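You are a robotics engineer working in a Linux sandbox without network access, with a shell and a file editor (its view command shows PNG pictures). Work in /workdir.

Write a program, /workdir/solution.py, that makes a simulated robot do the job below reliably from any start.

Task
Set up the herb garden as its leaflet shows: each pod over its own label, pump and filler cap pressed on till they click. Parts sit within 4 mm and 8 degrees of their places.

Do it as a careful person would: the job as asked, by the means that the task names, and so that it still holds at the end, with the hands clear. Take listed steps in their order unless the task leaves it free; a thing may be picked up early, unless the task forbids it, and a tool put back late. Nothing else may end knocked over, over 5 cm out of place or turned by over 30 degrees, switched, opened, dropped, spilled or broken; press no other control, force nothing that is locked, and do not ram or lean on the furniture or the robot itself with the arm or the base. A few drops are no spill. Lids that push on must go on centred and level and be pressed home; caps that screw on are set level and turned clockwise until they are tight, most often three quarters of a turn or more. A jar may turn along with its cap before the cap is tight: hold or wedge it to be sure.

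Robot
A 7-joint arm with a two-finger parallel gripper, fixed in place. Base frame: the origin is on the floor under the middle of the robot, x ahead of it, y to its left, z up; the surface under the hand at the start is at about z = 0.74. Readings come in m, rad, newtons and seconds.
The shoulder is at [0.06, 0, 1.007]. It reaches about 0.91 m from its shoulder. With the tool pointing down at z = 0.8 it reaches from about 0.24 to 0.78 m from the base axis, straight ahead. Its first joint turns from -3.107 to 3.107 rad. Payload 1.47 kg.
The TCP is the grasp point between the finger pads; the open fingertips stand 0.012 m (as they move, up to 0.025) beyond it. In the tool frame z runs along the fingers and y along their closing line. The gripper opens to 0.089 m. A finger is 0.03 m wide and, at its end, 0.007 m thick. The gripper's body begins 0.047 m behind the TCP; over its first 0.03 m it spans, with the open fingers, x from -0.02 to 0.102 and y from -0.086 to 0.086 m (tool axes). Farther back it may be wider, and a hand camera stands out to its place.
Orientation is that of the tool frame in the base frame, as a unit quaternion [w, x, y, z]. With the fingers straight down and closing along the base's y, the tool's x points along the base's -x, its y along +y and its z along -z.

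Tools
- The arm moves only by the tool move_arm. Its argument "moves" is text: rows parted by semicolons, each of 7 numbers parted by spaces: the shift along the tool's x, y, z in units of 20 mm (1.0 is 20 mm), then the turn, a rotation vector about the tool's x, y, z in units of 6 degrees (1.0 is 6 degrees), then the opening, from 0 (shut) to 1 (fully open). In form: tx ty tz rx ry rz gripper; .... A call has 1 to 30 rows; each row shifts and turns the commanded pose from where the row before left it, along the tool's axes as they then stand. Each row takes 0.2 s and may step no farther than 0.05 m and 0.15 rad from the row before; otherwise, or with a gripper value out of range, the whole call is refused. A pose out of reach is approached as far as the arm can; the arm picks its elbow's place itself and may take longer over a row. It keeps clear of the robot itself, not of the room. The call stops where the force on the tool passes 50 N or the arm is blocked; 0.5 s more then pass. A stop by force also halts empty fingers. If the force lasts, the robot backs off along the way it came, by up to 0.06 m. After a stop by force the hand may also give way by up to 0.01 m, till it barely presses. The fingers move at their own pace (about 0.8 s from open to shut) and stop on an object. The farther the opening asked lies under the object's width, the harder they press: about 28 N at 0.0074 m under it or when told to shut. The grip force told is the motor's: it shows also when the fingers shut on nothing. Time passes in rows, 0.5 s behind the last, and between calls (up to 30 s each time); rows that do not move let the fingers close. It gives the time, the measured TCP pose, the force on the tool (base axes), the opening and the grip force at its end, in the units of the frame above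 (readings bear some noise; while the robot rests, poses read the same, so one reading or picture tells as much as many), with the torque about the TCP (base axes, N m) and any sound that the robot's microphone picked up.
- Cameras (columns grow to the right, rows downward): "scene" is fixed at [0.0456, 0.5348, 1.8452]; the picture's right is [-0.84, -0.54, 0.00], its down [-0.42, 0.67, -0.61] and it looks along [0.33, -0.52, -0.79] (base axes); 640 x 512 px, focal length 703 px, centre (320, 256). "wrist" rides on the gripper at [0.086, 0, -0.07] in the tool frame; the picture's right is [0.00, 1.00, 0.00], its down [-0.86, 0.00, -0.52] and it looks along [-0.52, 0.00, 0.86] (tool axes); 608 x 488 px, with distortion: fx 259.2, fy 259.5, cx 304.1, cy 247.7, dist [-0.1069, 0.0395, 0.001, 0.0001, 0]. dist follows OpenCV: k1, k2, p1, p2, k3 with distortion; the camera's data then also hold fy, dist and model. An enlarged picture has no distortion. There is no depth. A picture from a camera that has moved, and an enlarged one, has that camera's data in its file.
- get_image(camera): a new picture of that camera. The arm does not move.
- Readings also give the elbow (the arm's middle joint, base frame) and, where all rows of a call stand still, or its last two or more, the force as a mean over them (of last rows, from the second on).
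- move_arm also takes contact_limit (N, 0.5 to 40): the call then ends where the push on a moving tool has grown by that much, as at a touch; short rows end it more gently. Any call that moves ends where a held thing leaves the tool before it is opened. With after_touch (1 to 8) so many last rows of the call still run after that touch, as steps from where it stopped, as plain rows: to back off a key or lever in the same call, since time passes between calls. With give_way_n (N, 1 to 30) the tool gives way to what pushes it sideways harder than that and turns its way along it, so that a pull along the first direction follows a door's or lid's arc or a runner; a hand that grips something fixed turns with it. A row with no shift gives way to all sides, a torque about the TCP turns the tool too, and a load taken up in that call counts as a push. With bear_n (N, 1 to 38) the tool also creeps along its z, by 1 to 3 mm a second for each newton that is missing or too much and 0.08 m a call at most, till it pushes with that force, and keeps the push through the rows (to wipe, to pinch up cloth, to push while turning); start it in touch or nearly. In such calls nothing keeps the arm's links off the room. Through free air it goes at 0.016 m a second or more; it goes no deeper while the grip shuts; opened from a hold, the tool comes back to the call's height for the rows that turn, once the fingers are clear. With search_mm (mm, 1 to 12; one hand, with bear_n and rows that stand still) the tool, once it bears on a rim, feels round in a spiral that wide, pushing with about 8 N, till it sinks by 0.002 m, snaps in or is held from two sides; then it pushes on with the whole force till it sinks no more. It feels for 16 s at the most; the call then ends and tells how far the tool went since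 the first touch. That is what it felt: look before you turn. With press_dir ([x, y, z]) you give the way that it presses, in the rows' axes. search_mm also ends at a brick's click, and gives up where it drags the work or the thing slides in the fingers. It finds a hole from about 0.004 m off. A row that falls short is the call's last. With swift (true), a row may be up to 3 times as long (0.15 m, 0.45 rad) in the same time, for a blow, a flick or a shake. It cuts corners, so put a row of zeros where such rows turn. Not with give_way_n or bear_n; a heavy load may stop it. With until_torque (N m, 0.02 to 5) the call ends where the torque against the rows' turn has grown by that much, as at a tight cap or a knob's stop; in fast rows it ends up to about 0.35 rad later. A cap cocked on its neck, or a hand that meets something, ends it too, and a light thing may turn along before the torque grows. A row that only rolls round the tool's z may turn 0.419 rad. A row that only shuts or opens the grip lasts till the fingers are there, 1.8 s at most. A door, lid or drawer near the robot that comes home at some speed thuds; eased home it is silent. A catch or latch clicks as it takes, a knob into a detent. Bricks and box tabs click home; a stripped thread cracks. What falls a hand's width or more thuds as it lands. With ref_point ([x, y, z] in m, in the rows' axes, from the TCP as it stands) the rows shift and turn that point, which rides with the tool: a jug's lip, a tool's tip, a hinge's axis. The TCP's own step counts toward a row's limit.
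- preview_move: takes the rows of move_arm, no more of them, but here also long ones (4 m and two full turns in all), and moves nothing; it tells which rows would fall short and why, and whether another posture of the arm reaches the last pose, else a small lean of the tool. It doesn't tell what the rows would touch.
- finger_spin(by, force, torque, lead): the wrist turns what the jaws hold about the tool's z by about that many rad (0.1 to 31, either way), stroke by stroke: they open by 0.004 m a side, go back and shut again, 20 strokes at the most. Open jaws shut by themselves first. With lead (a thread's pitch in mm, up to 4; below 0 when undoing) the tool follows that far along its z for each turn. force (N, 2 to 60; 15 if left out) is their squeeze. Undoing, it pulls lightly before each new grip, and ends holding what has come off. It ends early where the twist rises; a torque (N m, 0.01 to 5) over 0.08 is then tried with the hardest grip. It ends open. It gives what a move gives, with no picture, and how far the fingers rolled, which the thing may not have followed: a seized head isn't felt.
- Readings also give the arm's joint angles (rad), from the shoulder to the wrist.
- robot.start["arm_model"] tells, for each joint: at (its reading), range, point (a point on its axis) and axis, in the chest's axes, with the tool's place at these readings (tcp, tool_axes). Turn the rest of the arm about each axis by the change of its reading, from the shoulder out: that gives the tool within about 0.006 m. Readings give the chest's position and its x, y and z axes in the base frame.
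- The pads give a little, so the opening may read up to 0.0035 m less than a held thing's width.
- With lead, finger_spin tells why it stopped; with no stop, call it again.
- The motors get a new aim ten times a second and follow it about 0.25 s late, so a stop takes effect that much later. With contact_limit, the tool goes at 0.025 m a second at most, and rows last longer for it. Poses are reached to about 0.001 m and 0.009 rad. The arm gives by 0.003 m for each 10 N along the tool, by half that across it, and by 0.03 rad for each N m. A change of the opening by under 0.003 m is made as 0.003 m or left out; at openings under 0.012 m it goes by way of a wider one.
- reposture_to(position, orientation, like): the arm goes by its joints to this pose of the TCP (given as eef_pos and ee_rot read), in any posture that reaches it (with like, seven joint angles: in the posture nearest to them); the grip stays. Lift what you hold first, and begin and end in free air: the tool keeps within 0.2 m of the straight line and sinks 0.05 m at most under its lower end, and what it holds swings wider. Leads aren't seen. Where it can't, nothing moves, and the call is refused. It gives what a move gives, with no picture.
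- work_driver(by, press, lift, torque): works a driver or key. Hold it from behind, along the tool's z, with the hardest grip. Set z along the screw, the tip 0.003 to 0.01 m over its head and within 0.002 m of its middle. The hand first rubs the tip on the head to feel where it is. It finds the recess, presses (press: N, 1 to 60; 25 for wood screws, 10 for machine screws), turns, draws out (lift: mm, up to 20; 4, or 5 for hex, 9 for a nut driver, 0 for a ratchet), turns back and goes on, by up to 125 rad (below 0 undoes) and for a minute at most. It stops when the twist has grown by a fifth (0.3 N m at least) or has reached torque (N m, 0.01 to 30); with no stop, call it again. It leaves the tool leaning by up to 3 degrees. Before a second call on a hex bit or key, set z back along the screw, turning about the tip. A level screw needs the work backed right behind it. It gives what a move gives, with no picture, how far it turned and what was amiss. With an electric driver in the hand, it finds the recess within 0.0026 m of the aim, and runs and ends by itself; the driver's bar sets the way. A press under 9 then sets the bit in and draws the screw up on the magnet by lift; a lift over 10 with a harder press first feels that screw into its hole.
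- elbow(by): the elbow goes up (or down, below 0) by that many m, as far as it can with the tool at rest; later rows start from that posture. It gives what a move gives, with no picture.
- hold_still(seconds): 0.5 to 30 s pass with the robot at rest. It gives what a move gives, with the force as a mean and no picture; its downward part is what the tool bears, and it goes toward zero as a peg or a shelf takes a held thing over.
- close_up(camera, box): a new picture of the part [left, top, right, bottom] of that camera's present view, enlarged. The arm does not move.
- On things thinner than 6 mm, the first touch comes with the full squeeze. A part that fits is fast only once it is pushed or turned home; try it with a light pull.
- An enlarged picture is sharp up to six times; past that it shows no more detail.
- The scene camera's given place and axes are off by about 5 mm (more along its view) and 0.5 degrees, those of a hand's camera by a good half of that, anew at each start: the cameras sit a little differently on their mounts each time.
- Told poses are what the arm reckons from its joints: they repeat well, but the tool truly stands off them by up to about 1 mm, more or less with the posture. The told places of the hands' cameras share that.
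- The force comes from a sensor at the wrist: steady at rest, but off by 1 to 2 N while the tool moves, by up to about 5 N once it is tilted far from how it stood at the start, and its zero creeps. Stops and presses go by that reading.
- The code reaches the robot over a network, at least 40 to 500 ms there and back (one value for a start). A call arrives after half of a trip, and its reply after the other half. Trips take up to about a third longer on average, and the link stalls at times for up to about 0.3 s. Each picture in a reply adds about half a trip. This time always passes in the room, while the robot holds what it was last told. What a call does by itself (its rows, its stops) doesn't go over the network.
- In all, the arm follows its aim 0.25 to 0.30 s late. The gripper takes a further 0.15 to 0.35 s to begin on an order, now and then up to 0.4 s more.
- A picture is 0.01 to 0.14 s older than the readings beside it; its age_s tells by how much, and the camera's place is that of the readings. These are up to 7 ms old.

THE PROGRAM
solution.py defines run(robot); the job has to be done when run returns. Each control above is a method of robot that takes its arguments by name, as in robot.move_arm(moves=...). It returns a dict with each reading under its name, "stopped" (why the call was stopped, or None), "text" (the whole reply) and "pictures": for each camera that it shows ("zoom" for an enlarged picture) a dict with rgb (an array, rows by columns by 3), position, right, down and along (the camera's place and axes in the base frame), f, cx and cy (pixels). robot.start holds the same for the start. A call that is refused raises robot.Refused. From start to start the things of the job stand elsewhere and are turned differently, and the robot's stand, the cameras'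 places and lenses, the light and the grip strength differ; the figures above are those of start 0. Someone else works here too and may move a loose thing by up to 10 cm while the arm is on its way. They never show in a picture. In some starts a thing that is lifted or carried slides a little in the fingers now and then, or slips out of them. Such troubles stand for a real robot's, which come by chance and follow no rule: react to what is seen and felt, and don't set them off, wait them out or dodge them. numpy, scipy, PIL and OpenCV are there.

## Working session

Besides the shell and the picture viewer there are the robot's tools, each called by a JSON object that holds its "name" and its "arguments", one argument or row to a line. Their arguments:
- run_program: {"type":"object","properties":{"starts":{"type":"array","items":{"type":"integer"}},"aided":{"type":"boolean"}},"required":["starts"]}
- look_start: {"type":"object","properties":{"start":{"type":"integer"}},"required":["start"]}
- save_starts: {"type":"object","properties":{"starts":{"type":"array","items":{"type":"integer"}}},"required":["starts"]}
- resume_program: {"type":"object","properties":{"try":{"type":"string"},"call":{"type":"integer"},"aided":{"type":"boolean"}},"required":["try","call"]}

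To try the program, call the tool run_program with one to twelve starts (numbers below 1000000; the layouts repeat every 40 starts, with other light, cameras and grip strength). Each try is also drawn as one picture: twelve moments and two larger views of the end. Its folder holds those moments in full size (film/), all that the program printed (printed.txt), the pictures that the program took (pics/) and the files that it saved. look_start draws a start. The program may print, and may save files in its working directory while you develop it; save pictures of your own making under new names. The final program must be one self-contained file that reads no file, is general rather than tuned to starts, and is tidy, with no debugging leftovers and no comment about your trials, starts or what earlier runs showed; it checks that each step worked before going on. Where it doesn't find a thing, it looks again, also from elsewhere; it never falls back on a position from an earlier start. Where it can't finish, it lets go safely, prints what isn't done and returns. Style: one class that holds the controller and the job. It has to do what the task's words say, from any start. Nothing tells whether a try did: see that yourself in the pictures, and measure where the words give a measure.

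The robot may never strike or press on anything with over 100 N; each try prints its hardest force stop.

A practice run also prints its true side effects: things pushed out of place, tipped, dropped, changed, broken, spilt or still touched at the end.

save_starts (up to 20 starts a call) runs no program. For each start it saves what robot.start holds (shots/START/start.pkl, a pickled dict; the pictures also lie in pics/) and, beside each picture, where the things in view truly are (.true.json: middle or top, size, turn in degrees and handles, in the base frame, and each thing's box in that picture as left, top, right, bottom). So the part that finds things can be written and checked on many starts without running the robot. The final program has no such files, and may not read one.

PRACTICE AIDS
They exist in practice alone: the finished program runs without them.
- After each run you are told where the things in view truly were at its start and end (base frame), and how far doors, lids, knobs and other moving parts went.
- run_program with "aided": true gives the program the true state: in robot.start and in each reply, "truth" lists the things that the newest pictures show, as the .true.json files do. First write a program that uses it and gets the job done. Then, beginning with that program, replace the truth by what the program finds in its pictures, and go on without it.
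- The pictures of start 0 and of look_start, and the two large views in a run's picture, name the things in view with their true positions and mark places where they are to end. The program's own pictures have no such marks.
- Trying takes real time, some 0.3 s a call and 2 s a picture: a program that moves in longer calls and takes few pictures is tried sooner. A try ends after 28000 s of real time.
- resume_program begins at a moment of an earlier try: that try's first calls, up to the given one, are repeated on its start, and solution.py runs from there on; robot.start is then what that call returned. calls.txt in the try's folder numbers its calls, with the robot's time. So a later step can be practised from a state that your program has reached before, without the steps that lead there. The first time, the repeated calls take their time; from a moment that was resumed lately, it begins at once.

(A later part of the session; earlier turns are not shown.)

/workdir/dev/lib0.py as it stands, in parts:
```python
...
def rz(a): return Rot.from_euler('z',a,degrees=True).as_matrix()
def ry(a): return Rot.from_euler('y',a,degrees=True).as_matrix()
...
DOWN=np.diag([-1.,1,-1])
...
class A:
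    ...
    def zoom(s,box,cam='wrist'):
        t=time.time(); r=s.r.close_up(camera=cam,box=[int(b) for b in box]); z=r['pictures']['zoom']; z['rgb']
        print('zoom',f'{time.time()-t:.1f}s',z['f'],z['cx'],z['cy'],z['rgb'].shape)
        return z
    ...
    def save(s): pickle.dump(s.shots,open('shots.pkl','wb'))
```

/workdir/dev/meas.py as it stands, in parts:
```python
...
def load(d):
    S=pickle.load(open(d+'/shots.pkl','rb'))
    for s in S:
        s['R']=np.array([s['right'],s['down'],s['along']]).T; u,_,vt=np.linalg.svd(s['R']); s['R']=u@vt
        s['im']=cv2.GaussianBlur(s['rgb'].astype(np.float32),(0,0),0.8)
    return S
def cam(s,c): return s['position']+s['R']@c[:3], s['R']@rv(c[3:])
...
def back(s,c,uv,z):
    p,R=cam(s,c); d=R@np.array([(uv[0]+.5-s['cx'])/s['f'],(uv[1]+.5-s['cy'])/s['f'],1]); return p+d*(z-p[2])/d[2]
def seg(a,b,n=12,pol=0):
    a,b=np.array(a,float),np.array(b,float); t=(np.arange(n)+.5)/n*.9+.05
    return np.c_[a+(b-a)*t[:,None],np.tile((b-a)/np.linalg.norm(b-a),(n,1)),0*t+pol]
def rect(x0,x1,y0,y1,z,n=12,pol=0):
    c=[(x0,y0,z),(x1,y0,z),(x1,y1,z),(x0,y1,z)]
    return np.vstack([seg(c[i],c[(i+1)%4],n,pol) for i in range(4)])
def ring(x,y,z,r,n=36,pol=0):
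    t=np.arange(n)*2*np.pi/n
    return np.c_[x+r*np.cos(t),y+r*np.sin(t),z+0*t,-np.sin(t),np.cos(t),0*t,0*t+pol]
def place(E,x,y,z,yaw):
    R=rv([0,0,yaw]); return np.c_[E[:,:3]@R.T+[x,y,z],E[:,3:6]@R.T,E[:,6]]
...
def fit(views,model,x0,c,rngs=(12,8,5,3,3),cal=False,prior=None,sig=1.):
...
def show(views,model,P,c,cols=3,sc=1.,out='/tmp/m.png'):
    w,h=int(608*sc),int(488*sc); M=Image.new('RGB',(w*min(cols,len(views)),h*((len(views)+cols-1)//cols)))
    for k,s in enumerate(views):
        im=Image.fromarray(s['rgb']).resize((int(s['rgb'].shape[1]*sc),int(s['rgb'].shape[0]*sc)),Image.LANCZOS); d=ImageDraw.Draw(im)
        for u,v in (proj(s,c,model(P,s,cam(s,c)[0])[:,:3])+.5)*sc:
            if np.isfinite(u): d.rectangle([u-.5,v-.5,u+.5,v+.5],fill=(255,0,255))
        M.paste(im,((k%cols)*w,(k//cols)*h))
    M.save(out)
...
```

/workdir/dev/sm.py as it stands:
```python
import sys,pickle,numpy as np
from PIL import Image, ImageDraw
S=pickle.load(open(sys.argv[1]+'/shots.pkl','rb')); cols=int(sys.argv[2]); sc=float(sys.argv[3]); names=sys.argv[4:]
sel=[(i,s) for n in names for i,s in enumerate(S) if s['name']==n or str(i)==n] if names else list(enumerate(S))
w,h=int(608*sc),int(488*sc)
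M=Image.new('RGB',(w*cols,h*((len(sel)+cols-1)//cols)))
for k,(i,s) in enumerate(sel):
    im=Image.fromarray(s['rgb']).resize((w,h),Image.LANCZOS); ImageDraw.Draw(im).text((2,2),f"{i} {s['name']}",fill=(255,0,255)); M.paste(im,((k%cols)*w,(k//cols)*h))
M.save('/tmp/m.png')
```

View /tmp/m.png

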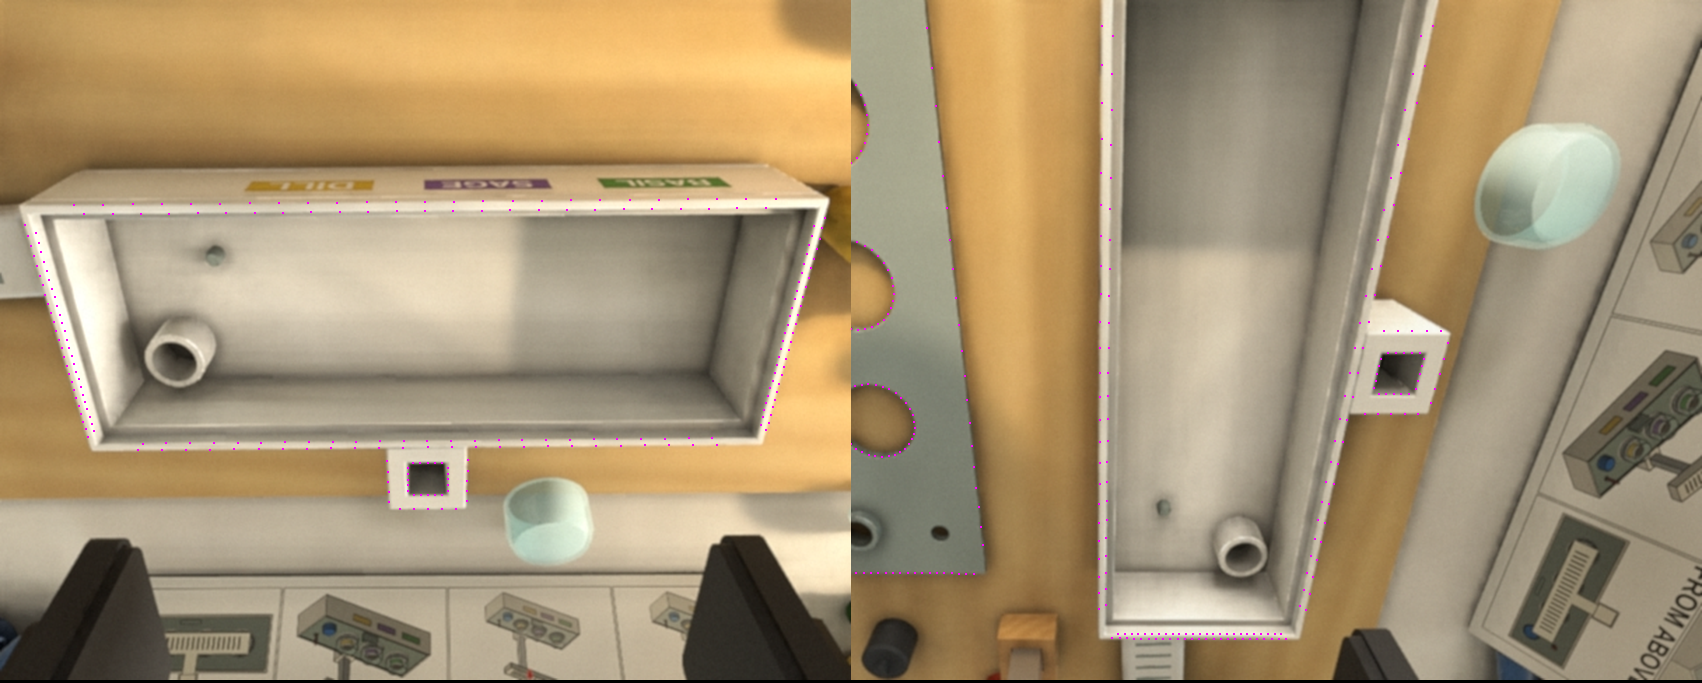

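```bash
cd /workdir; cat >> dev/meas.py <<'EOF'
def lathe(prof,C,rings=(),n=6,nr=48):
    """silhouette and ring samples of a solid of revolution at the origin; hidden ones are nan"""
    prof=np.array(prof,float); out=[]; rho=np.hypot(C[0],C[1]); th=np.arctan2(C[1],C[0])
    for (r0,z0),(r1,z1) in zip(prof[:-1],prof[1:]):
        if z1-z0<.003: continue
        k=(r1-r0)/(z1-z0); cs=(r0+k*(C[2]-z0))/rho
        for sg in(1,-1):
            a=th+sg*np.arccos(np.clip(cs,-1,1)); e=seg([r0*np.cos(a),r0*np.sin(a),z0],[r1*np.cos(a),r1*np.sin(a),z1],n)
            out.append(e*(np.nan if abs(cs)>=1 else 1))
    for r,z in rings: out.append(ring(0,0,z,r,nr))
    E=np.vstack(out); d=C-E[:,:3]; d/=np.linalg.norm(d,axis=1)[:,None]
    Q=E[:,None,:3]+d[:,None]*np.geomspace(.0005,.09,60)[None,:,None]
    hid=(np.hypot(Q[...,0],Q[...,1])<np.interp(Q[...,2],prof[:,1]+np.arange(len(prof))*1e-7,prof[:,0],left=0,right=0)-.0002).any(1)
    E[hid]=np.nan; return E
def sor(prof,rings,x,y,z,C): return place(lathe(prof,C-[x,y,z],rings),x,y,z,0)
EOF
cat > /tmp/a.py <<'EOF'
import sys; sys.path.insert(0,'dev')
from meas import *
S=load('runs/005_start0'); c=np.array([ 0.95,-0.93,-6.75,3.34,-0.61,5.48])*1e-3
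N=lambda *n:[s for s in S if s['name'] in n]
ims=[]
def go(name,V,model,x0,rngs=(25,16,10,6,4,3),k=2,**kw):
    print(name,end=' '); P,_=fit(V,model,x0,c,rngs=rngs,**kw); show(V[:k],model,P,c,cols=k,sc=.7); ims.append(Image.open('/tmp/m.png').copy()); return P
go('pump',N('pump'),lambda P,s,C:sor([(P['r'],0),(P['r'],P['h']),(P['r2'],P['h2']),(P['rn'],P['h2']),(P['rn'],P['H'])],[(P['r'],P['b']),(P['r'],P['h']),(P['r2'],P['h2']),(P['rn'],P['H'])],P['x'],P['y'],.748,C),dict(x=.269,y=-.419,r=.015,h=.026,r2=.013,h2=.028,rn=.004,H=.036,b=0))
go('float',N('flo')+N('post'),lambda P,s,C:sor([(P['r'],0),(P['r'],P['h']),(P['rn'],P['h2']),(P['rn'],.075)],[(P['r'],0),(P['r'],P['h'])],P['x'],P['y'],.748,C),dict(x=.335,y=-.462,r=.01,h=.028,h2=.031,rn=.003))
go('cap',N('cap'),lambda P,s,C:sor([(P['r'],0),(P['r'],P['h']),(P['r2'],P['H'])],[(P['r'],0),(P['r'],P['h']),(P['r2'],P['H'])],P['x'],P['y'],.748,C),dict(x=.295,y=-.563,r=.016,h=.014,r2=.014,H=.016))
go('basket',N('basket'),lambda P,s,C:sor([(P['r0'],0),(P['r1'],P['h1']),(P['rf'],P['h1']),(P['rf'],P['h2']),(P['rc'],P['h2']),(P['rc'],P['H'])],[(P['r0'],0),(P['rf'],P['h1']),(P['rf'],P['h2']),(P['rc'],P['h2']),(P['rc'],P['H']),(P['ri'],P['H'])],P['x'],P['y'],.748,C),dict(x=.408,y=.130,r0=.016,r1=.0195,h1=.038,rf=.026,h2=.04,rc=.02,H=.05,ri=.0165),rngs=(10,6,4,3,3))
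go('pod',N('sage'),lambda P,s,C:sor([(P['r0'],0),(P['r1'],P['h1']),(P['r2'],P['H'])],[(P['r0'],0),(P['r2'],P['H']),(P['ri'],P['H2'])],P['x'],P['y'],.748,C),dict(x=.508,y=.113,r0=.0115,r1=.015,h1=.035,r2=.015,H=.054,ri=.0125,H2=.055),rngs=(14,10,6,4,3))
go('dome',N('dome'),lambda P,s,C:sor([(P['r0'],0),(P['r1'],P['h1']),(P['r2'],P['H'])],[(P['r0'],0),(P['r1'],P['h1']),(P['r2'],P['H'])],P['x'],P['y'],.748,C),dict(x=.340,y=-.005,r0=.024,r1=.024,h1=.026,r2=.021,H=.031),rngs=(14,10,6,4,3))
X,Y=.4585,-.219
for i,s in enumerate(S):
    if s['name'] in('cup','peg'): print(i,s['name'],end='; ')
print()
go('cup',N('cup'),lambda P,s,C:np.vstack([ring(X+P['x'],Y+P['y'],.748+P['z'],P['ro'],pol=1),ring(X+P['x'],Y+P['y'],.748+P['z'],P['ri'],pol=-1)]),dict(x=.022,y=-.118,z=.028,ro=.0145,ri=.011))
go('neck',N('neck')[2:],lambda P,s,C:np.vstack([ring(.2836+P['x'],Y+P['y'],.748+P['z'],P['ro'],pol=1),ring(.2836+P['x'],Y+P['y'],.748+P['z'],P['ri'],pol=-1),ring(.2836+P['x2'],Y+P['y2'],.748+P['z2'],P['r2'],pol=-1)]),dict(x=-.02,y=-.112,z=.014,ro=.0125,ri=.009,x2=.026,y2=-.116,z2=.005,r2=.005))
M=Image.new('RGB',(1700,341*4))
for k,i in enumerate(ims): M.paste(i,(k%2*850,k//2*341))
M.save('/tmp/m.png')
EOF
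python3 /tmp/a.py
```

```text
pump Traceback (most recent call last):
  File "/tmp/a.py", line 8, in <module>
    go('pump',N('pump'),lambda P,s,C:sor([(P['r'],0),(P['r'],P['h']),(P['r2'],P['h2']),(P['rn'],P['h2']),(P['rn'],P['H'])],[(P['r'],P['b']),(P['r'],P['h']),(P['r2'],P['h2']),(P['rn'],P['H'])],P['x'],P['y'],.748,C),dict(x=.269,y=-.419,r=.015,h=.026,r2=.013,h2=.028,rn=.004,H=.036,b=0))
    ~~^^^^^^^^^^^^^^^^^^^^^^^^^^^^^^^^^^^^^^^^^^^^^^^^^^^^^^^^^^^^^^^^^^^^^^^^^^^^^^^^^^^^^^^^^^^^^^^^^^^^^^^^^^^^^^^^^^^^^^^^^^^^^^^^^^^^^^^^^^^^^^^^^^^^^^^^^^^^^^^^^^^^^^^^^^^^^^^^^^^^^^^^^^^^^^^^^^^^^^^^^^^^^^^^^^^^^^^^^^^^^^^^^^^^^^^^^^^^^^^^^^^^^^^^^^^^^^^^^^^^^^^^^^^^^^^^^^^^^^
  File "/tmp/a.py", line 7, in go
    print(name,end=' '); P,_=fit(V,model,x0,c,rngs=rngs,**kw); show(V[:k],model,P,c,cols=k,sc=.7); ims.append(Image.open('/tmp/m.png').copy()); return P
                             ~~~^^^^^^^^^^^^^^^^^^^^^^^^^^^^^
  File "/workdir/dev/meas.py", line 52, in fit
    r=least_squares(res,x,loss='cauchy',f_scale=max(sig,rg/4),x_scale=1e-3); x=r.x
    return func(*args, **kwargs)
    result = trf(vector_fun.fun, vector_fun.jac, x0, f0, J0, lb, ub, ftol, xtol,
                 gtol, max_nfev, x_scale, loss_function, tr_solver,
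                 tr_options.copy(), verbose, callback=callback_wrapped)
    return trf_no_bounds(
        fun, jac, x0, f0, J0, ftol, xtol, gtol, max_nfev, x_scale,
        loss_function, tr_solver, tr_options, verbose, callback=callback)
    f_new = fun(x_new)
    self._update_fun()
    ~~~~~~~~~~~~~~~~^^
    self.f = self.fun_wrapped(xp_copy(self.x))
             ~~~~~~~~~~~~~~~~^^^^^^^^^^^^^^^^^
    return np.atleast_1d(self.fun(x))
                         ~~~~~~~~^^^
    return self.f(x, *self.args, **self.kwargs)
           ~~~~~~^^^^^^^^^^^^^^^^^^^^^^^^^^^^^^
  File "/workdir/dev/meas.py", line 48, in res
    P,cc=un(x); o=[np.nan_to_num(((proj(s,cc,model(P,s,cam(s,cc)[0])[:,:3])-m[0])*m[1]).sum(1))[m[2]&v] for s,m,v in zip(views,M,vis)]
                                   ~~~~~~~~~~~~~~~~~~~~~~~~~~~~~~~~~~~~~~~~^~~~~
ValueError: operands could not be broadcast together with shapes (228,2) (216,2) 
```

View /tmp/m.png

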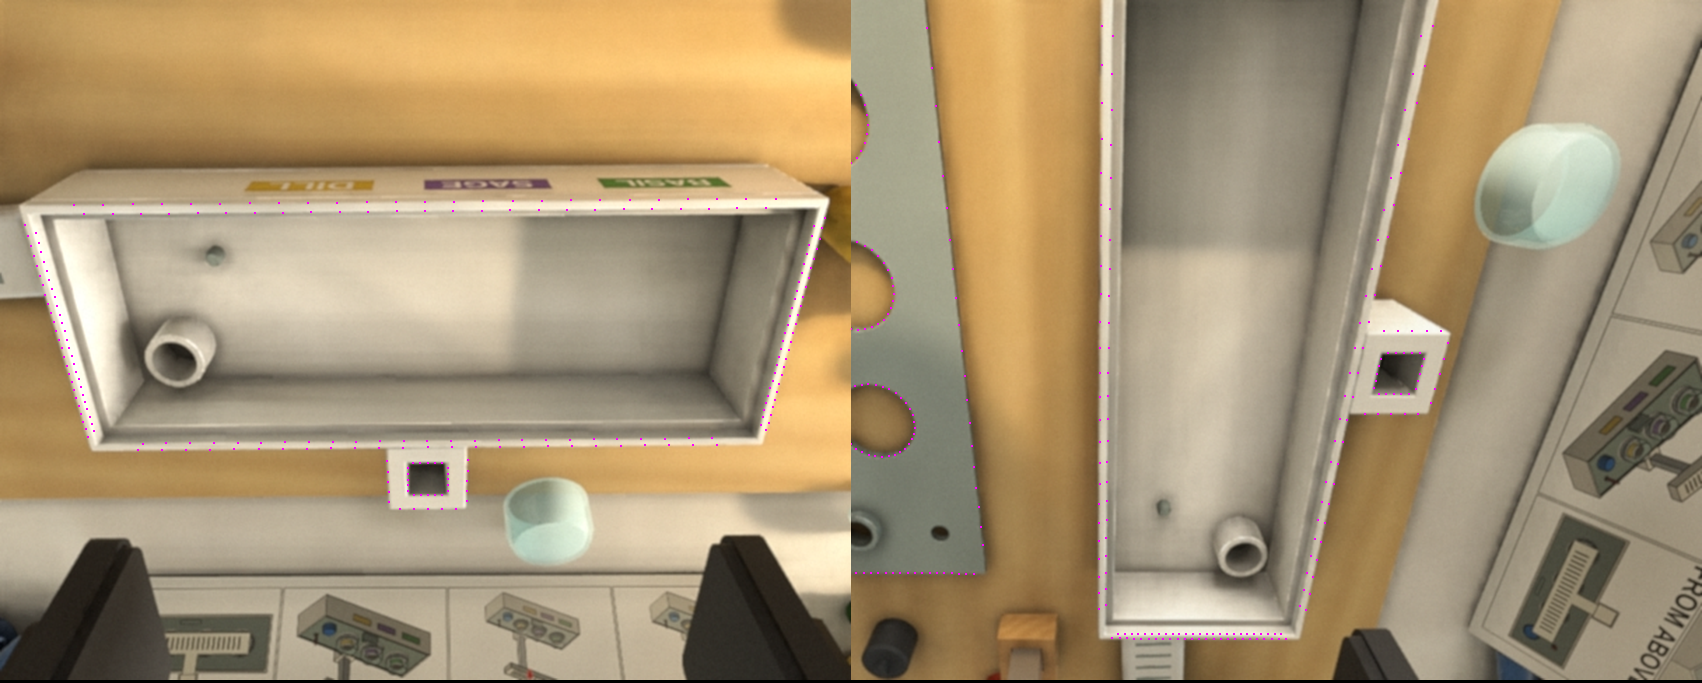

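```bash
cd /workdir; python3 - <<'EOF'
s=open('dev/meas.py').read()
s=s.replace("        if z1-z0<.003: continue\n        k=(r1-r0)/(z1-z0);","        if z1-z0<.003: out.append(np.full((2*n,7),np.nan)); continue\n        k=(r1-r0)/(z1-z0);")
open('dev/meas.py','w').write(s)
EOF
python3 /tmp/a.py 2>&1 | tail -12 | cut -c1-300
```

```text
pump med res px 0.22 349 x=268.68 y=-419.23 r=14.87 h=27.15 r2=14.88 h2=27.14 rn=4.03 H=37.12 b=1.87 
float med res px 0.56 272 x=333.17 y=-462.80 r=8.36 h=24.40 h2=30.29 rn=8.26 
cap med res px 0.36 260 x=294.54 y=-562.80 r=15.85 h=15.18 r2=15.89 H=15.16 
basket med res px 0.66 598 x=407.29 y=129.73 r0=14.45 r1=21.65 h1=39.23 rf=25.94 h2=41.10 rc=20.03 H=50.63 ri=16.97 
pod med res px 0.66 376 x=507.34 y=112.50 r0=10.30 r1=14.56 h1=28.97 r2=14.79 H=55.95 ri=12.90 H2=56.16 
dome med res px 0.73 354 x=339.44 y=-5.37 r0=24.02 r1=24.34 h1=21.92 r2=21.07 H=28.72 
7 cup; 8 peg; 17 cup; 18 peg; 23 cup; 24 peg; 31 cup; 32 peg; 38 cup; 39 peg; 
cup med res px 0.74 364 x=25.67 y=-116.17 z=31.09 ro=13.35 ri=10.20 
neck med res px 0.62 333 x=-19.55 y=-111.56 z=14.76 ro=11.89 ri=8.79 x2=26.23 y2=-115.54 z2=7.73 r2=5.42 
```

View /tmp/m.png

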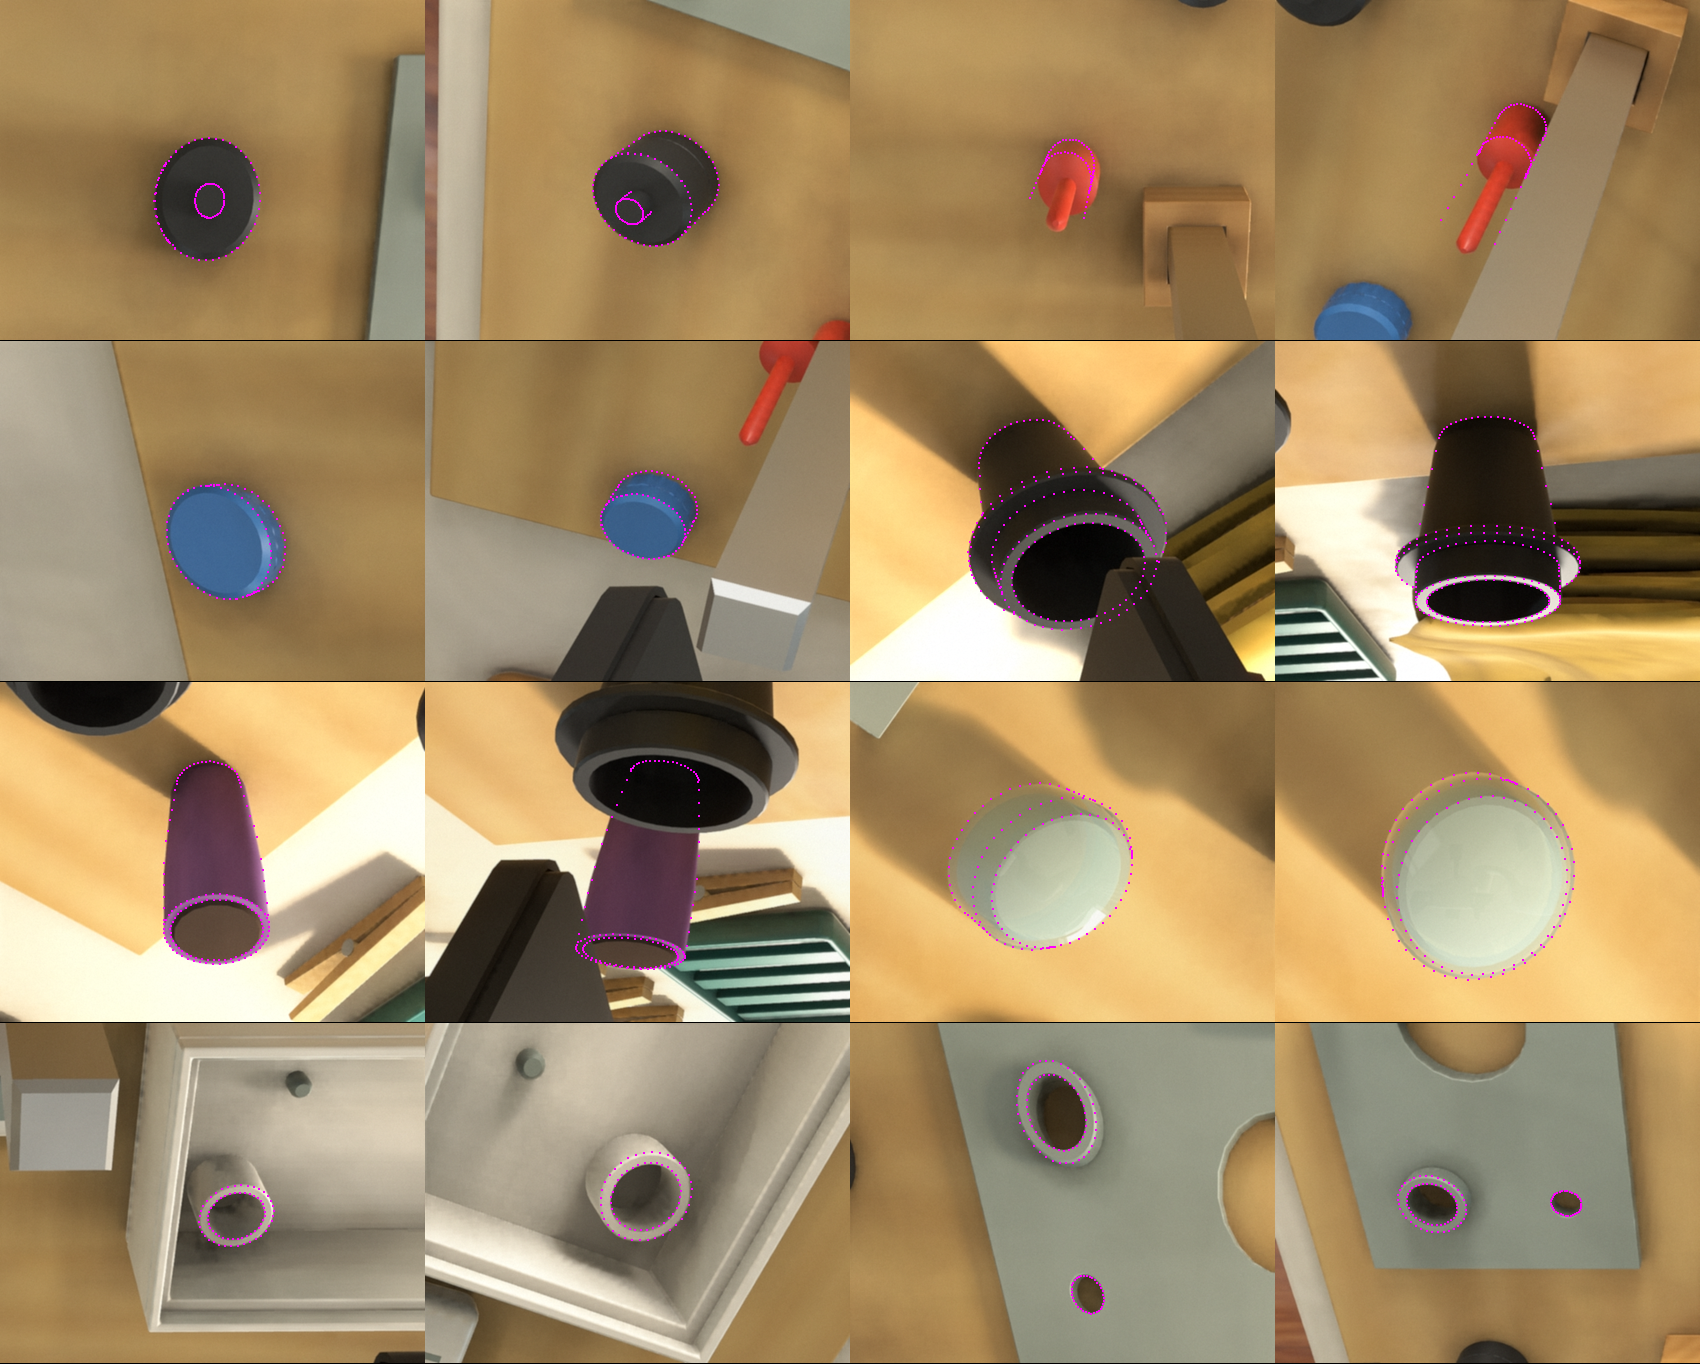

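```bash
cd /workdir; cat > /tmp/a.py <<'EOF'
import sys; sys.path.insert(0,'dev')
from meas import *
S=load('runs/005_start0'); c=np.array([ 0.95,-1.45,-5.9,3.34,-0.61,5.48])*1e-3
N=lambda *n:[s for s in S if s['name'] in n]
ims=[]
def go(name,V,model,x0,rngs=(25,16,10,6,4,3),k=2,**kw):
    print(name,end=' '); P,_=fit(V,model,x0,c,rngs=rngs,**kw); show(V[:k],model,P,c,cols=k,sc=.7); ims.append(Image.open('/tmp/m.png').copy()); return P
def tri(*obs):
    A=0;b=0
    for i,u,v in obs:
        p,_=cam(S[i],c); d=back(S[i],c,(u,v),0)-p; d/=np.linalg.norm(d); M=np.eye(3)-np.outer(d,d); A=A+M; b=b+M@p
    return np.linalg.solve(A,b)
X,Y=.4585,-.219
print('peg',(tri((7,299/.7,62/.7),(17,107/.7,42/.7))-[X,Y,.748])*1e3)
go('float',N('flo')+N('post'),lambda P,s,C:sor([(P['r0'],0),(P['r'],P['h0']),(P['r'],P['h']),(P['rn'],P['h2']),(P['rn'],.075)],[(P['r0'],0),(P['r'],P['h'])],P['x'],P['y'],.748,C),dict(x=.3345,y=-.4625,r0=.0085,h0=.002,r=.01,h=.028,h2=.031,rn=.003),rngs=(8,6,4,3))
go('peg',N('peg')[1:]+N('cup'),lambda P,s,C:sor([(P['r'],0),(P['r'],P['h']),(P['r2'],P['H'])],[(P['r'],0),(P['r'],P['h']),(P['r2'],P['H'])],X+P['x'],Y+P['y'],.748+P['z'],C),dict(x=-.018,y=-.095,z=.004,r=.004,h=.008,r2=.003,H=.01),rngs=(14,10,6,4,3))
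go('tab',N('tab')[1:]+N('deck'),lambda P,s,C:place(rect(P['x0'],P['x1'],P['y0'],P['y1'],.026,12),.2836,Y,.748,0),dict(x0=-.046,x1=-.038,y0=-.02,y1=.02),rngs=(10,6,4,3))
def lamp(P,s,C):
    E=np.vstack([rect(-P['w'],P['w'],-P['l'],P['l'],P['z'],20,1),rect(P['hx']-P['hw'],P['hx']+P['hw'],-P['hw'],P['hw'],P['hz'],10,1),seg([.02,-P['aw'],P['az']],[.055,-P['aw'],P['az']],8,1),seg([.055,P['aw'],P['az']],[.02,P['aw'],P['az']],8,1)])
    return place(E,P['x'],P['y'],.748,P['a'])
go('lamp',N('hub')+N('lamp'),lamp,dict(x=.4425,y=-.501,a=.052,w=.02,l=.11,z=.014,hx=.072,hw=.014,hz=.028,aw=.01,az=.014),rngs=(16,10,6,4,3))
go('post',N('post')+N('postt'),lambda P,s,C:place(np.vstack([rect(-P['w'],P['w'],-P['w'],P['w'],P['z'],10),rect(-P['t'],P['t'],-P['t'],P['t'],P['H'],10)]),P['x'],P['y'],.748,0),dict(x=.3587,y=-.4193,w=.018,z=.024,t=.0075,H=.19),rngs=(16,10,6,4,3))
show(N('lamp'),lamp,dict(x=.4425,y=-.501,a=.052,w=.02,l=.11,z=.014,hx=.072,hw=.014,hz=.028,aw=.01,az=.014),c,sc=.7); ims.append(Image.open('/tmp/m.png').copy())
M=Image.new('RGB',(1700,341*3))
for k,i in enumerate(ims): M.paste(i,(k%2*850,k//2*341))
M.save('/tmp/m.png')
EOF
python3 /tmp/a.py 2>&1 | tail -12 | cut -c1-300
cat > /tmp/b.py <<'EOF'
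import pickle,numpy as np,json
def post(k):
    return [t for t in json.load(open(f'shots/{k}/pics/000_scene.true.json'))['things'] if t['name']=='lamp post'][0]['centre']
def tri(obs):
    A=0;b=0
    for k,u,v in obs:
        s=pickle.load(open(f'shots/{k}/start.pkl','rb'))['pictures']['scene']; u%=640; v%=512
        p=s['position']-[post(k)[0]+.1,post(k)[1]+.2,0]; d=s['along']+s['right']*(u-s['cx'])/s['f']+s['down']*(v-s['cy'])/s['f']; d/=np.linalg.norm(d); M=np.eye(3)-np.outer(d,d); A=A+M; b=b+M@p
    return np.linalg.solve(A,b).round(3)
print('leaflet top left',tri([(0,111,165),(1,1014,78),(3,729,688),(5,1028,69),(7,729,594),(10,73,674),(16,36,103),(19,1016,584),(12,129,126)]))
print('leaflet top right',tri([(0,260,41),(1,1180,140),(3,893,586),(5,1214,153),(10,219,583),(19,1187,647),(12,291,65),(4,122,64)]))
print('leaflet bottom left',tri([(0,201,290),(1,956,213),(3,823,822),(7,814,749),(10,151,802),(16,133,262),(12,213,287),(4,101,346)]))
print('leaflet bottom right',tri([(0,321,163),(1,1099,306),(3,951,707),(5,1125,308),(19,1107,804),(10,274,692),(16,298,121),(4,216,219)]))
print('board far left',tri([(0,180,366),(3,785,884),(7,775,818),(10,133,857),(16,98,318),(4,123,427),(12,165,352)]))
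print('board near left',tri([(0,360,476),(3,980,988),(7,923,982),(10,297,950),(16,259,494),(4,387,473)]))
EOF
python3 /tmp/b.py
```

```text
peg [-17.7967219  -95.52828337  12.01708054]
float med res px 0.35 247 x=334.55 y=-462.01 r0=8.38 h0=2.05 r=9.74 h=26.37 h2=31.07 rn=2.94 
peg med res px 0.69 1136 x=-18.02 y=-95.35 z=8.64 r=4.11 h=0.06 r2=2.66 H=7.67 
tab med res px 0.15 101 x0=-42.97 x1=-36.23 y0=-17.97 y1=20.14 
lamp med res px 0.25 398 x=441.69 y=-500.53 a=49.65 w=20.18 l=108.07 z=16.72 hx=73.49 hw=14.96 hz=27.16 aw=11.86 az=15.45 
post med res px 0.52 150 x=358.43 y=-419.22 w=17.91 z=24.43 t=7.49 H=189.82 
leaflet top left [0.328 0.24  1.004]
leaflet top right [ 0.322 -0.183  1.008]
leaflet bottom left [0.197 0.235 0.738]
leaflet bottom right [ 0.191 -0.177  0.734]
board far left [0.14  0.365 0.725]
board near left [-0.246  0.369  0.742]
```

View /tmp/m.png

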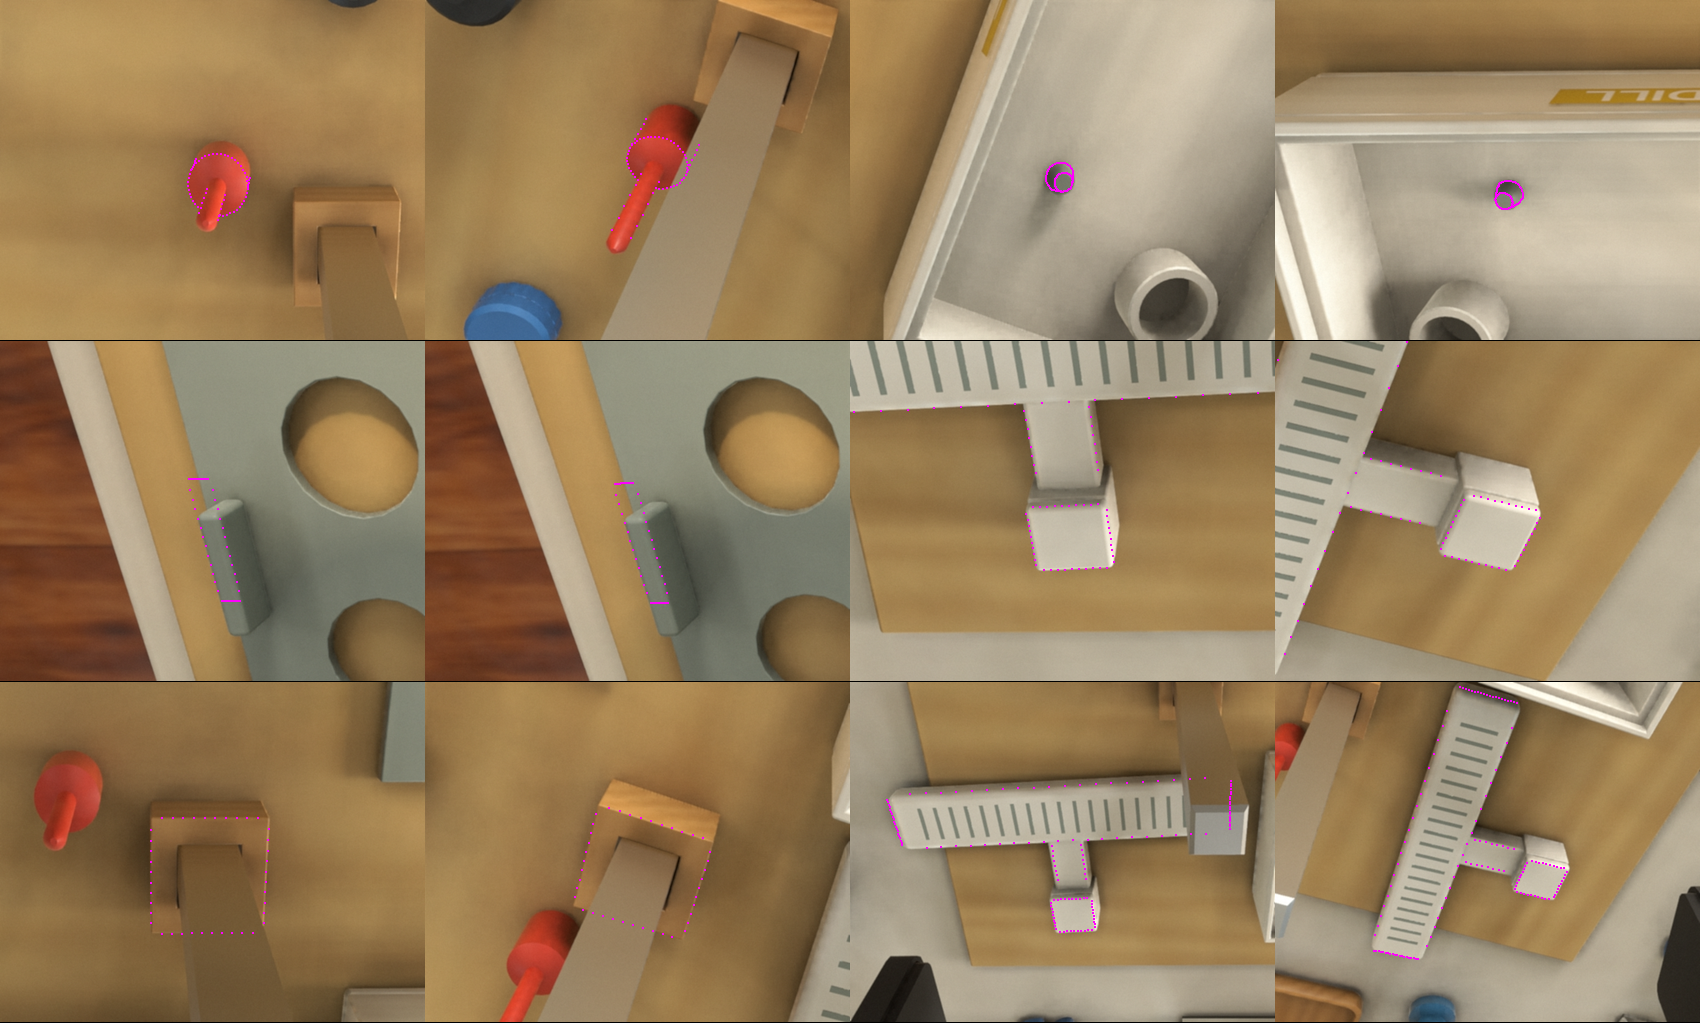

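```bash
cd /workdir
cat dev/lib0.py > solution.py; cat >> solution.py <<'EOF'
def run(robot):
    a=A(robot)
    sc=robot.start['pictures']['scene']
    def ss(name):
        P=a.p+a.R@[0,0,-0.11]; v=np.array([sc['right'],sc['down'],sc['along']])@(P-sc['position']); u,w=v[:2]/v[2]*sc['f']+[sc['cx'],sc['cy']]; h=sc['f']*.17/v[2]
        z=a.zoom([u-h*1.25,w-h,u+h*1.25,w+h],'scene'); a.shots.append(dict(z,name=name,tp=a.p.copy(),tR=a.R.copy(),w=a.last['width']))
    # tool axis square to the view
    p=np.array([0.42,-0.1,1.0]); d=p+[0,0,.1]-sc['position']; d/=np.linalg.norm(d); az=np.degrees(np.arctan2(d[1],d[0])); el=np.degrees(np.arcsin(-d[2]))
    T=rz(az)@ry(el)@rz(-az)
    a.go(p,rz(az)@DOWN)
    for k,g in((0,1),(0,.4),(90,.4),(180,.4)):
        a.go(p,T@rz(az+k)@DOWN,g,still=6); ss('g')
    a.go(p,T@rz(az+90)@DOWN); a.go(p,rz(az)@DOWN)
    for g in (1,.7,.45,.2,0):
        a.go([0.44,-0.42,1.0] if 0 else a.p,None,g,still=6); z=robot.get_image(camera='wrist')['pictures']['wrist']; a.shots.append(dict(z,name='w',tp=a.p.copy(),tR=a.R.copy(),w=a.last['width']))
    a.go([0.42,-0.04,1.0],rz(az)@DOWN)
    for g in (0,.2,.45,.7):
        a.go([0.42,0.075,0.80],None,g,still=4); a.go([0.42,0.075,0.755],n=20,contact_limit=3); print(a.last['text'][:0],a.p)
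    a.save()
EOF
```

```text
(no output)
```

{"name": "run_program", "arguments": {
  "starts": [1]
}}

```text
start 1: the program crashed; ended at 5 s after 3 calls; force stops 0; side effects: none; picture: runs/006_start1/film.png
truly, at the start (base frame, m): level float middle [0.366, -0.516, 0.787], turned 25.0 degrees; planter deck middle [0.317, -0.154, 0.761], turned 89.0 degrees; grow basket middle [0.214, 0.165, 0.773], turned -71.0 degrees; basil pod middle [0.528, 0.098, 0.775], turned -90.0 degrees; sprouting dome middle [0.213, 0.016, 0.764], turned 155.0 degrees; grow basket middle [0.632, 0.188, 0.761], turned 78.0 degrees; sage pod middle [0.439, 0.017, 0.775], turned 40.0 degrees; sprouting dome middle [0.34, 0.045, 0.764], turned -77.0 degrees; grow basket middle [0.47, 0.13, 0.773], turned -90.0 degrees; dill pod middle [0.577, 0.022, 0.775], turned -79.0 degrees; sprouting dome middle [0.35, 0.138, 0.764], turned 95.0 degrees; lamp post middle [0.358, -0.37, 0.843], turned -90.0 degrees; grow lamp middle [0.511, -0.479, 0.762], turned -48.0 degrees; water pump middle [0.228, -0.361, 0.766], turned 24.0 degrees; filler cap middle [0.297, -0.398, 0.756], turned -136.0 degrees; planter tank middle [0.475, -0.17, 0.778], turned -90.0 degrees
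truly, at the end (base frame, m): level float middle [0.366, -0.516, 0.787], turned 25.0 degrees; planter deck middle [0.317, -0.154, 0.761], turned 89.0 degrees; grow basket middle [0.214, 0.165, 0.773], turned -71.0 degrees; basil pod middle [0.528, 0.098, 0.775], turned -90.0 degrees; sprouting dome middle [0.213, 0.016, 0.764], turned 155.0 degrees; grow basket middle [0.632, 0.188, 0.761], turned 78.0 degrees; sage pod middle [0.439, 0.017, 0.775], turned 40.0 degrees; sprouting dome middle [0.34, 0.045, 0.764], turned -77.0 degrees; grow basket middle [0.47, 0.13, 0.773], turned -90.0 degrees; dill pod middle [0.577, 0.022, 0.775], turned -79.0 degrees; sprouting dome middle [0.35, 0.138, 0.764], turned 95.0 degrees; lamp post middle [0.358, -0.37, 0.843], turned -90.0 degrees; grow lamp middle [0.511, -0.479, 0.762], turned -48.0 degrees; water pump middle [0.228, -0.361, 0.766], turned 24.0 degrees; filler cap middle [0.297, -0.398, 0.756], turned -136.0 degrees; planter tank middle [0.475, -0.17, 0.778], turned -90.0 degrees
go [ 0.42 -0.1   1.  ] err [ 0.7  0.3 -0.1] rerr [-0.02  0.26  0.23] w 0.0888 0.1 F [0.0, 0.2, 0.1] None None t 2.2 1.6s
go [ 0.42 -0.1   1.  ] err [-0.7 -0.1 -0.3] rerr [ 0.23 -0.38 -0.17] w 0.0888 0.0 F [0.0, -0.3, 0.4] None None t 4.7 1.7s
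Traceback (most recent call last):
  File "solution.py", line 62, in run
    a.go(p,T@rz(az+k)@DOWN,g,still=6); ss('g')
                                       ~~^^^^^
  File "solution.py", line 56, in ss
    z=a.zoom([u-h*1.25,w-h,u+h*1.25,w+h],'scene'); a.shots.append(dict(z,name=name,tp=a.p.copy(),tR=a.R.copy(),w=a.last['width']))
  File "solution.py", line 38, in zoom
    t=time.time(); r=s.r.close_up(camera=cam,box=[int(b) for b in box]); z=r['pictures']['zoom']; z['rgb']
                     ~~~~~~~~~~~~^^^^^^^^^^^^^^^^^^^^^^^^^^^^^^^^^^^^^^
Refused: -35 is not a number from 0 to 512
```

```bash
cd /workdir; sed -i 's/p=np.array(\[0.42,-0.1,1.0\])/p=np.array([0.36,-0.1,0.89])/; s/z=a.zoom(\[u-h\*1.25,w-h,u+h\*1.25,w+h\]/z=a.zoom([max(0,u-h*1.25),max(0,w-h),u+h*1.25,w+h]/; s/\[0.42,-0.04,1.0\]/[0.33,-0.3,0.89]/; s/0.42,0.075/0.28,-0.32/g; s/\[0.33,-0.3,0.89\]/[0.25,-0.28,0.89]/;s/0.28,-0.32/0.235,-0.27/g; s/a.go(\[0.25,-0.28,0.89\],rz(az)@DOWN)/a.go([0.25,-0.2,0.89],DOWN)/' solution.py; tail -8 solution.py
```

```text
        a.go(p,T@rz(az+k)@DOWN,g,still=6); ss('g')
    a.go(p,T@rz(az+90)@DOWN); a.go(p,rz(az)@DOWN)
    for g in (1,.7,.45,.2,0):
        a.go([0.44,-0.42,1.0] if 0 else a.p,None,g,still=6); z=robot.get_image(camera='wrist')['pictures']['wrist']; a.shots.append(dict(z,name='w',tp=a.p.copy(),tR=a.R.copy(),w=a.last['width']))
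    a.go([0.25,-0.2,0.89],DOWN)
    for g in (0,.2,.45,.7):
        a.go([0.235,-0.27,0.80],None,g,still=4); a.go([0.235,-0.27,0.755],n=20,contact_limit=3); print(a.last['text'][:0],a.p)
    a.save()
```

{"name": "run_program", "arguments": {
  "starts": [1]
}}

```text
start 1: the program ran to its end; ended at 60 s after 30 calls; force stops 0; side effects: hg board is still touched; picture: runs/007_start1/film.png
truly, at the start (base frame, m): level float middle [0.366, -0.516, 0.787], turned 25.0 degrees; planter deck middle [0.317, -0.154, 0.761], turned 89.0 degrees; grow basket middle [0.214, 0.165, 0.773], turned -71.0 degrees; basil pod middle [0.528, 0.098, 0.775], turned -90.0 degrees; sprouting dome middle [0.213, 0.016, 0.764], turned 155.0 degrees; grow basket middle [0.632, 0.188, 0.761], turned 78.0 degrees; sage pod middle [0.439, 0.017, 0.775], turned 40.0 degrees; sprouting dome middle [0.34, 0.045, 0.764], turned -77.0 degrees; grow basket middle [0.47, 0.13, 0.773], turned -90.0 degrees; dill pod middle [0.577, 0.022, 0.775], turned -79.0 degrees; sprouting dome middle [0.35, 0.138, 0.764], turned 95.0 degrees; lamp post middle [0.358, -0.37, 0.843], turned -90.0 degrees; grow lamp middle [0.511, -0.479, 0.762], turned -48.0 degrees; water pump middle [0.228, -0.361, 0.766], turned 24.0 degrees; filler cap middle [0.297, -0.398, 0.756], turned -136.0 degrees; planter tank middle [0.475, -0.17, 0.778], turned -90.0 degrees
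truly, at the end (base frame, m): level float middle [0.366, -0.516, 0.787], turned 25.0 degrees; planter deck middle [0.317, -0.154, 0.761], turned 89.0 degrees; grow basket middle [0.214, 0.165, 0.773], turned -71.0 degrees; basil pod middle [0.528, 0.098, 0.775], turned -90.0 degrees; sprouting dome middle [0.213, 0.016, 0.764], turned 155.0 degrees; grow basket middle [0.632, 0.188, 0.761], turned 78.0 degrees; sage pod middle [0.439, 0.017, 0.775], turned 40.0 degrees; sprouting dome middle [0.34, 0.045, 0.764], turned -77.0 degrees; grow basket middle [0.47, 0.13, 0.773], turned -90.0 degrees; dill pod middle [0.577, 0.022, 0.775], turned -79.0 degrees; sprouting dome middle [0.35, 0.138, 0.764], turned 95.0 degrees; lamp post middle [0.358, -0.37, 0.843], turned -90.0 degrees; grow lamp middle [0.511, -0.479, 0.762], turned -48.0 degrees; water pump middle [0.228, -0.361, 0.766], turned 24.0 degrees; filler cap middle [0.297, -0.398, 0.756], turned -136.0 degrees; garden kit board middle [0.398, -0.17, 0.756], turned -90.0 degrees
zoom 0.8s 1492.2 565.4 495.5 (512, 640, 3)
go [ 0.36 -0.1   0.89] err [ 0.2  0.6 -0.1] rerr [-0.07  0.08  0.17] w 0.0352 0.0 F [0.4, 0.2, 0.2] None None t 19.4 2.1s
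go [ 0.36 -0.1   0.89] err [-0.4 -0.1 -0.4] rerr [0.1  0.06 0.05] w 0.0352 0.1 F [0.2, 0.0, 0.4] None None t 22.5 2.1s
go [ 0.3596 -0.1001  0.8896] err [ 0.1  0.4 -0.2] rerr None w 0.0888 0.1 F [0.0, 0.0, 0.2] None None t 25.6 2.3s
go [ 0.3597 -0.0997  0.8894] err [0. 0. 0.] rerr None w 0.062 0.1 F [0.2, 0.1, 0.2] None None t 28.4 1.7s
go [ 0.3597 -0.0997  0.8894] err [0.1 0.  0. ] rerr None w 0.04 0.1 F [0.1, -0.1, 0.2] None None t 31.2 1.6s
go [ 0.3598 -0.0997  0.8894] err [0. 0. 0.] rerr None w 0.018 0.0 F [0.1, 0.0, 0.2] None None t 33.9 1.5s
go [ 0.3598 -0.0997  0.8894] err [-0.1  0.   0. ] rerr None w 0.0 22.6 F [0.1, 0.1, 0.3] None None t 36.5 1.7s
go [ 0.25 -0.2   0.89] err [-0.7 -0.9  0.2] rerr [ 0.11 -0.57 -0.34] w 0.0 22.5 F [0.2, 0.3, 0.1] None None t 39.0 1.6s
go [ 0.235 -0.27   0.8  ] err [1.1 0.5 0.5] rerr None w 0.0 21.9 F [0.1, 0.1, 0.2] None None t 41.0 1.8s
go [ 0.235 -0.27   0.755] err [ 0.   0.7 17.5] rerr None w 0.0 22.2 F [0.0, 0.4, 1.3] stopped in row 14: the force on the tool changed by as much as was asked; the commanded pose now lies on the row's line, as far along as the tool got None t 44.5 3.8s
 [ 0.235  -0.2693  0.7725]
go [ 0.235 -0.27   0.8  ] err [-0.3 -1.1 -0.3] rerr None w 0.018 0.1 F [0.2, 0.1, 0.2] None None t 46.1 2.4s
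go [ 0.235 -0.27   0.755] err [-0.5  0.2 18.2] rerr None w 0.018 0.1 F [0.0, 0.3, 1.7] stopped in row 14: the force on the tool changed by as much as was asked; the commanded pose now lies on the row's line, as far along as the tool got None t 49.5 3.4s
 [ 0.2345 -0.2698  0.7732]
go [ 0.235 -0.27   0.8  ] err [0.3 0.  0.4] rerr None w 0.04 0.1 F [0.3, 0.1, 0.0] None None t 51.2 1.9s
go [ 0.235 -0.27   0.755] err [-0.1  0.2 17.3] rerr None w 0.04 0.0 F [-0.1, 0.8, 2.1] stopped in row 14: the force on the tool changed by as much as was asked; the commanded pose now lies on the row's line, as far along as the tool got None t 54.6 3.1s
 [ 0.2349 -0.2698  0.7723]
go [ 0.235 -0.27   0.8  ] err [ 0.5  0.3 -0.1] rerr None w 0.062 0.0 F [0.2, 0.1, 0.0] None None t 56.3 2.1s
go [ 0.235 -0.27   0.755] err [ 0.3  0.  13.8] rerr None w 0.062 0.0 F [0.4, 0.3, 1.2] stopped in row 16: the force on the tool changed by as much as was asked; the commanded pose now lies on the row's line, as far along as the tool got None t 60.1 3.7s
 [ 0.2353 -0.27    0.7688]
```

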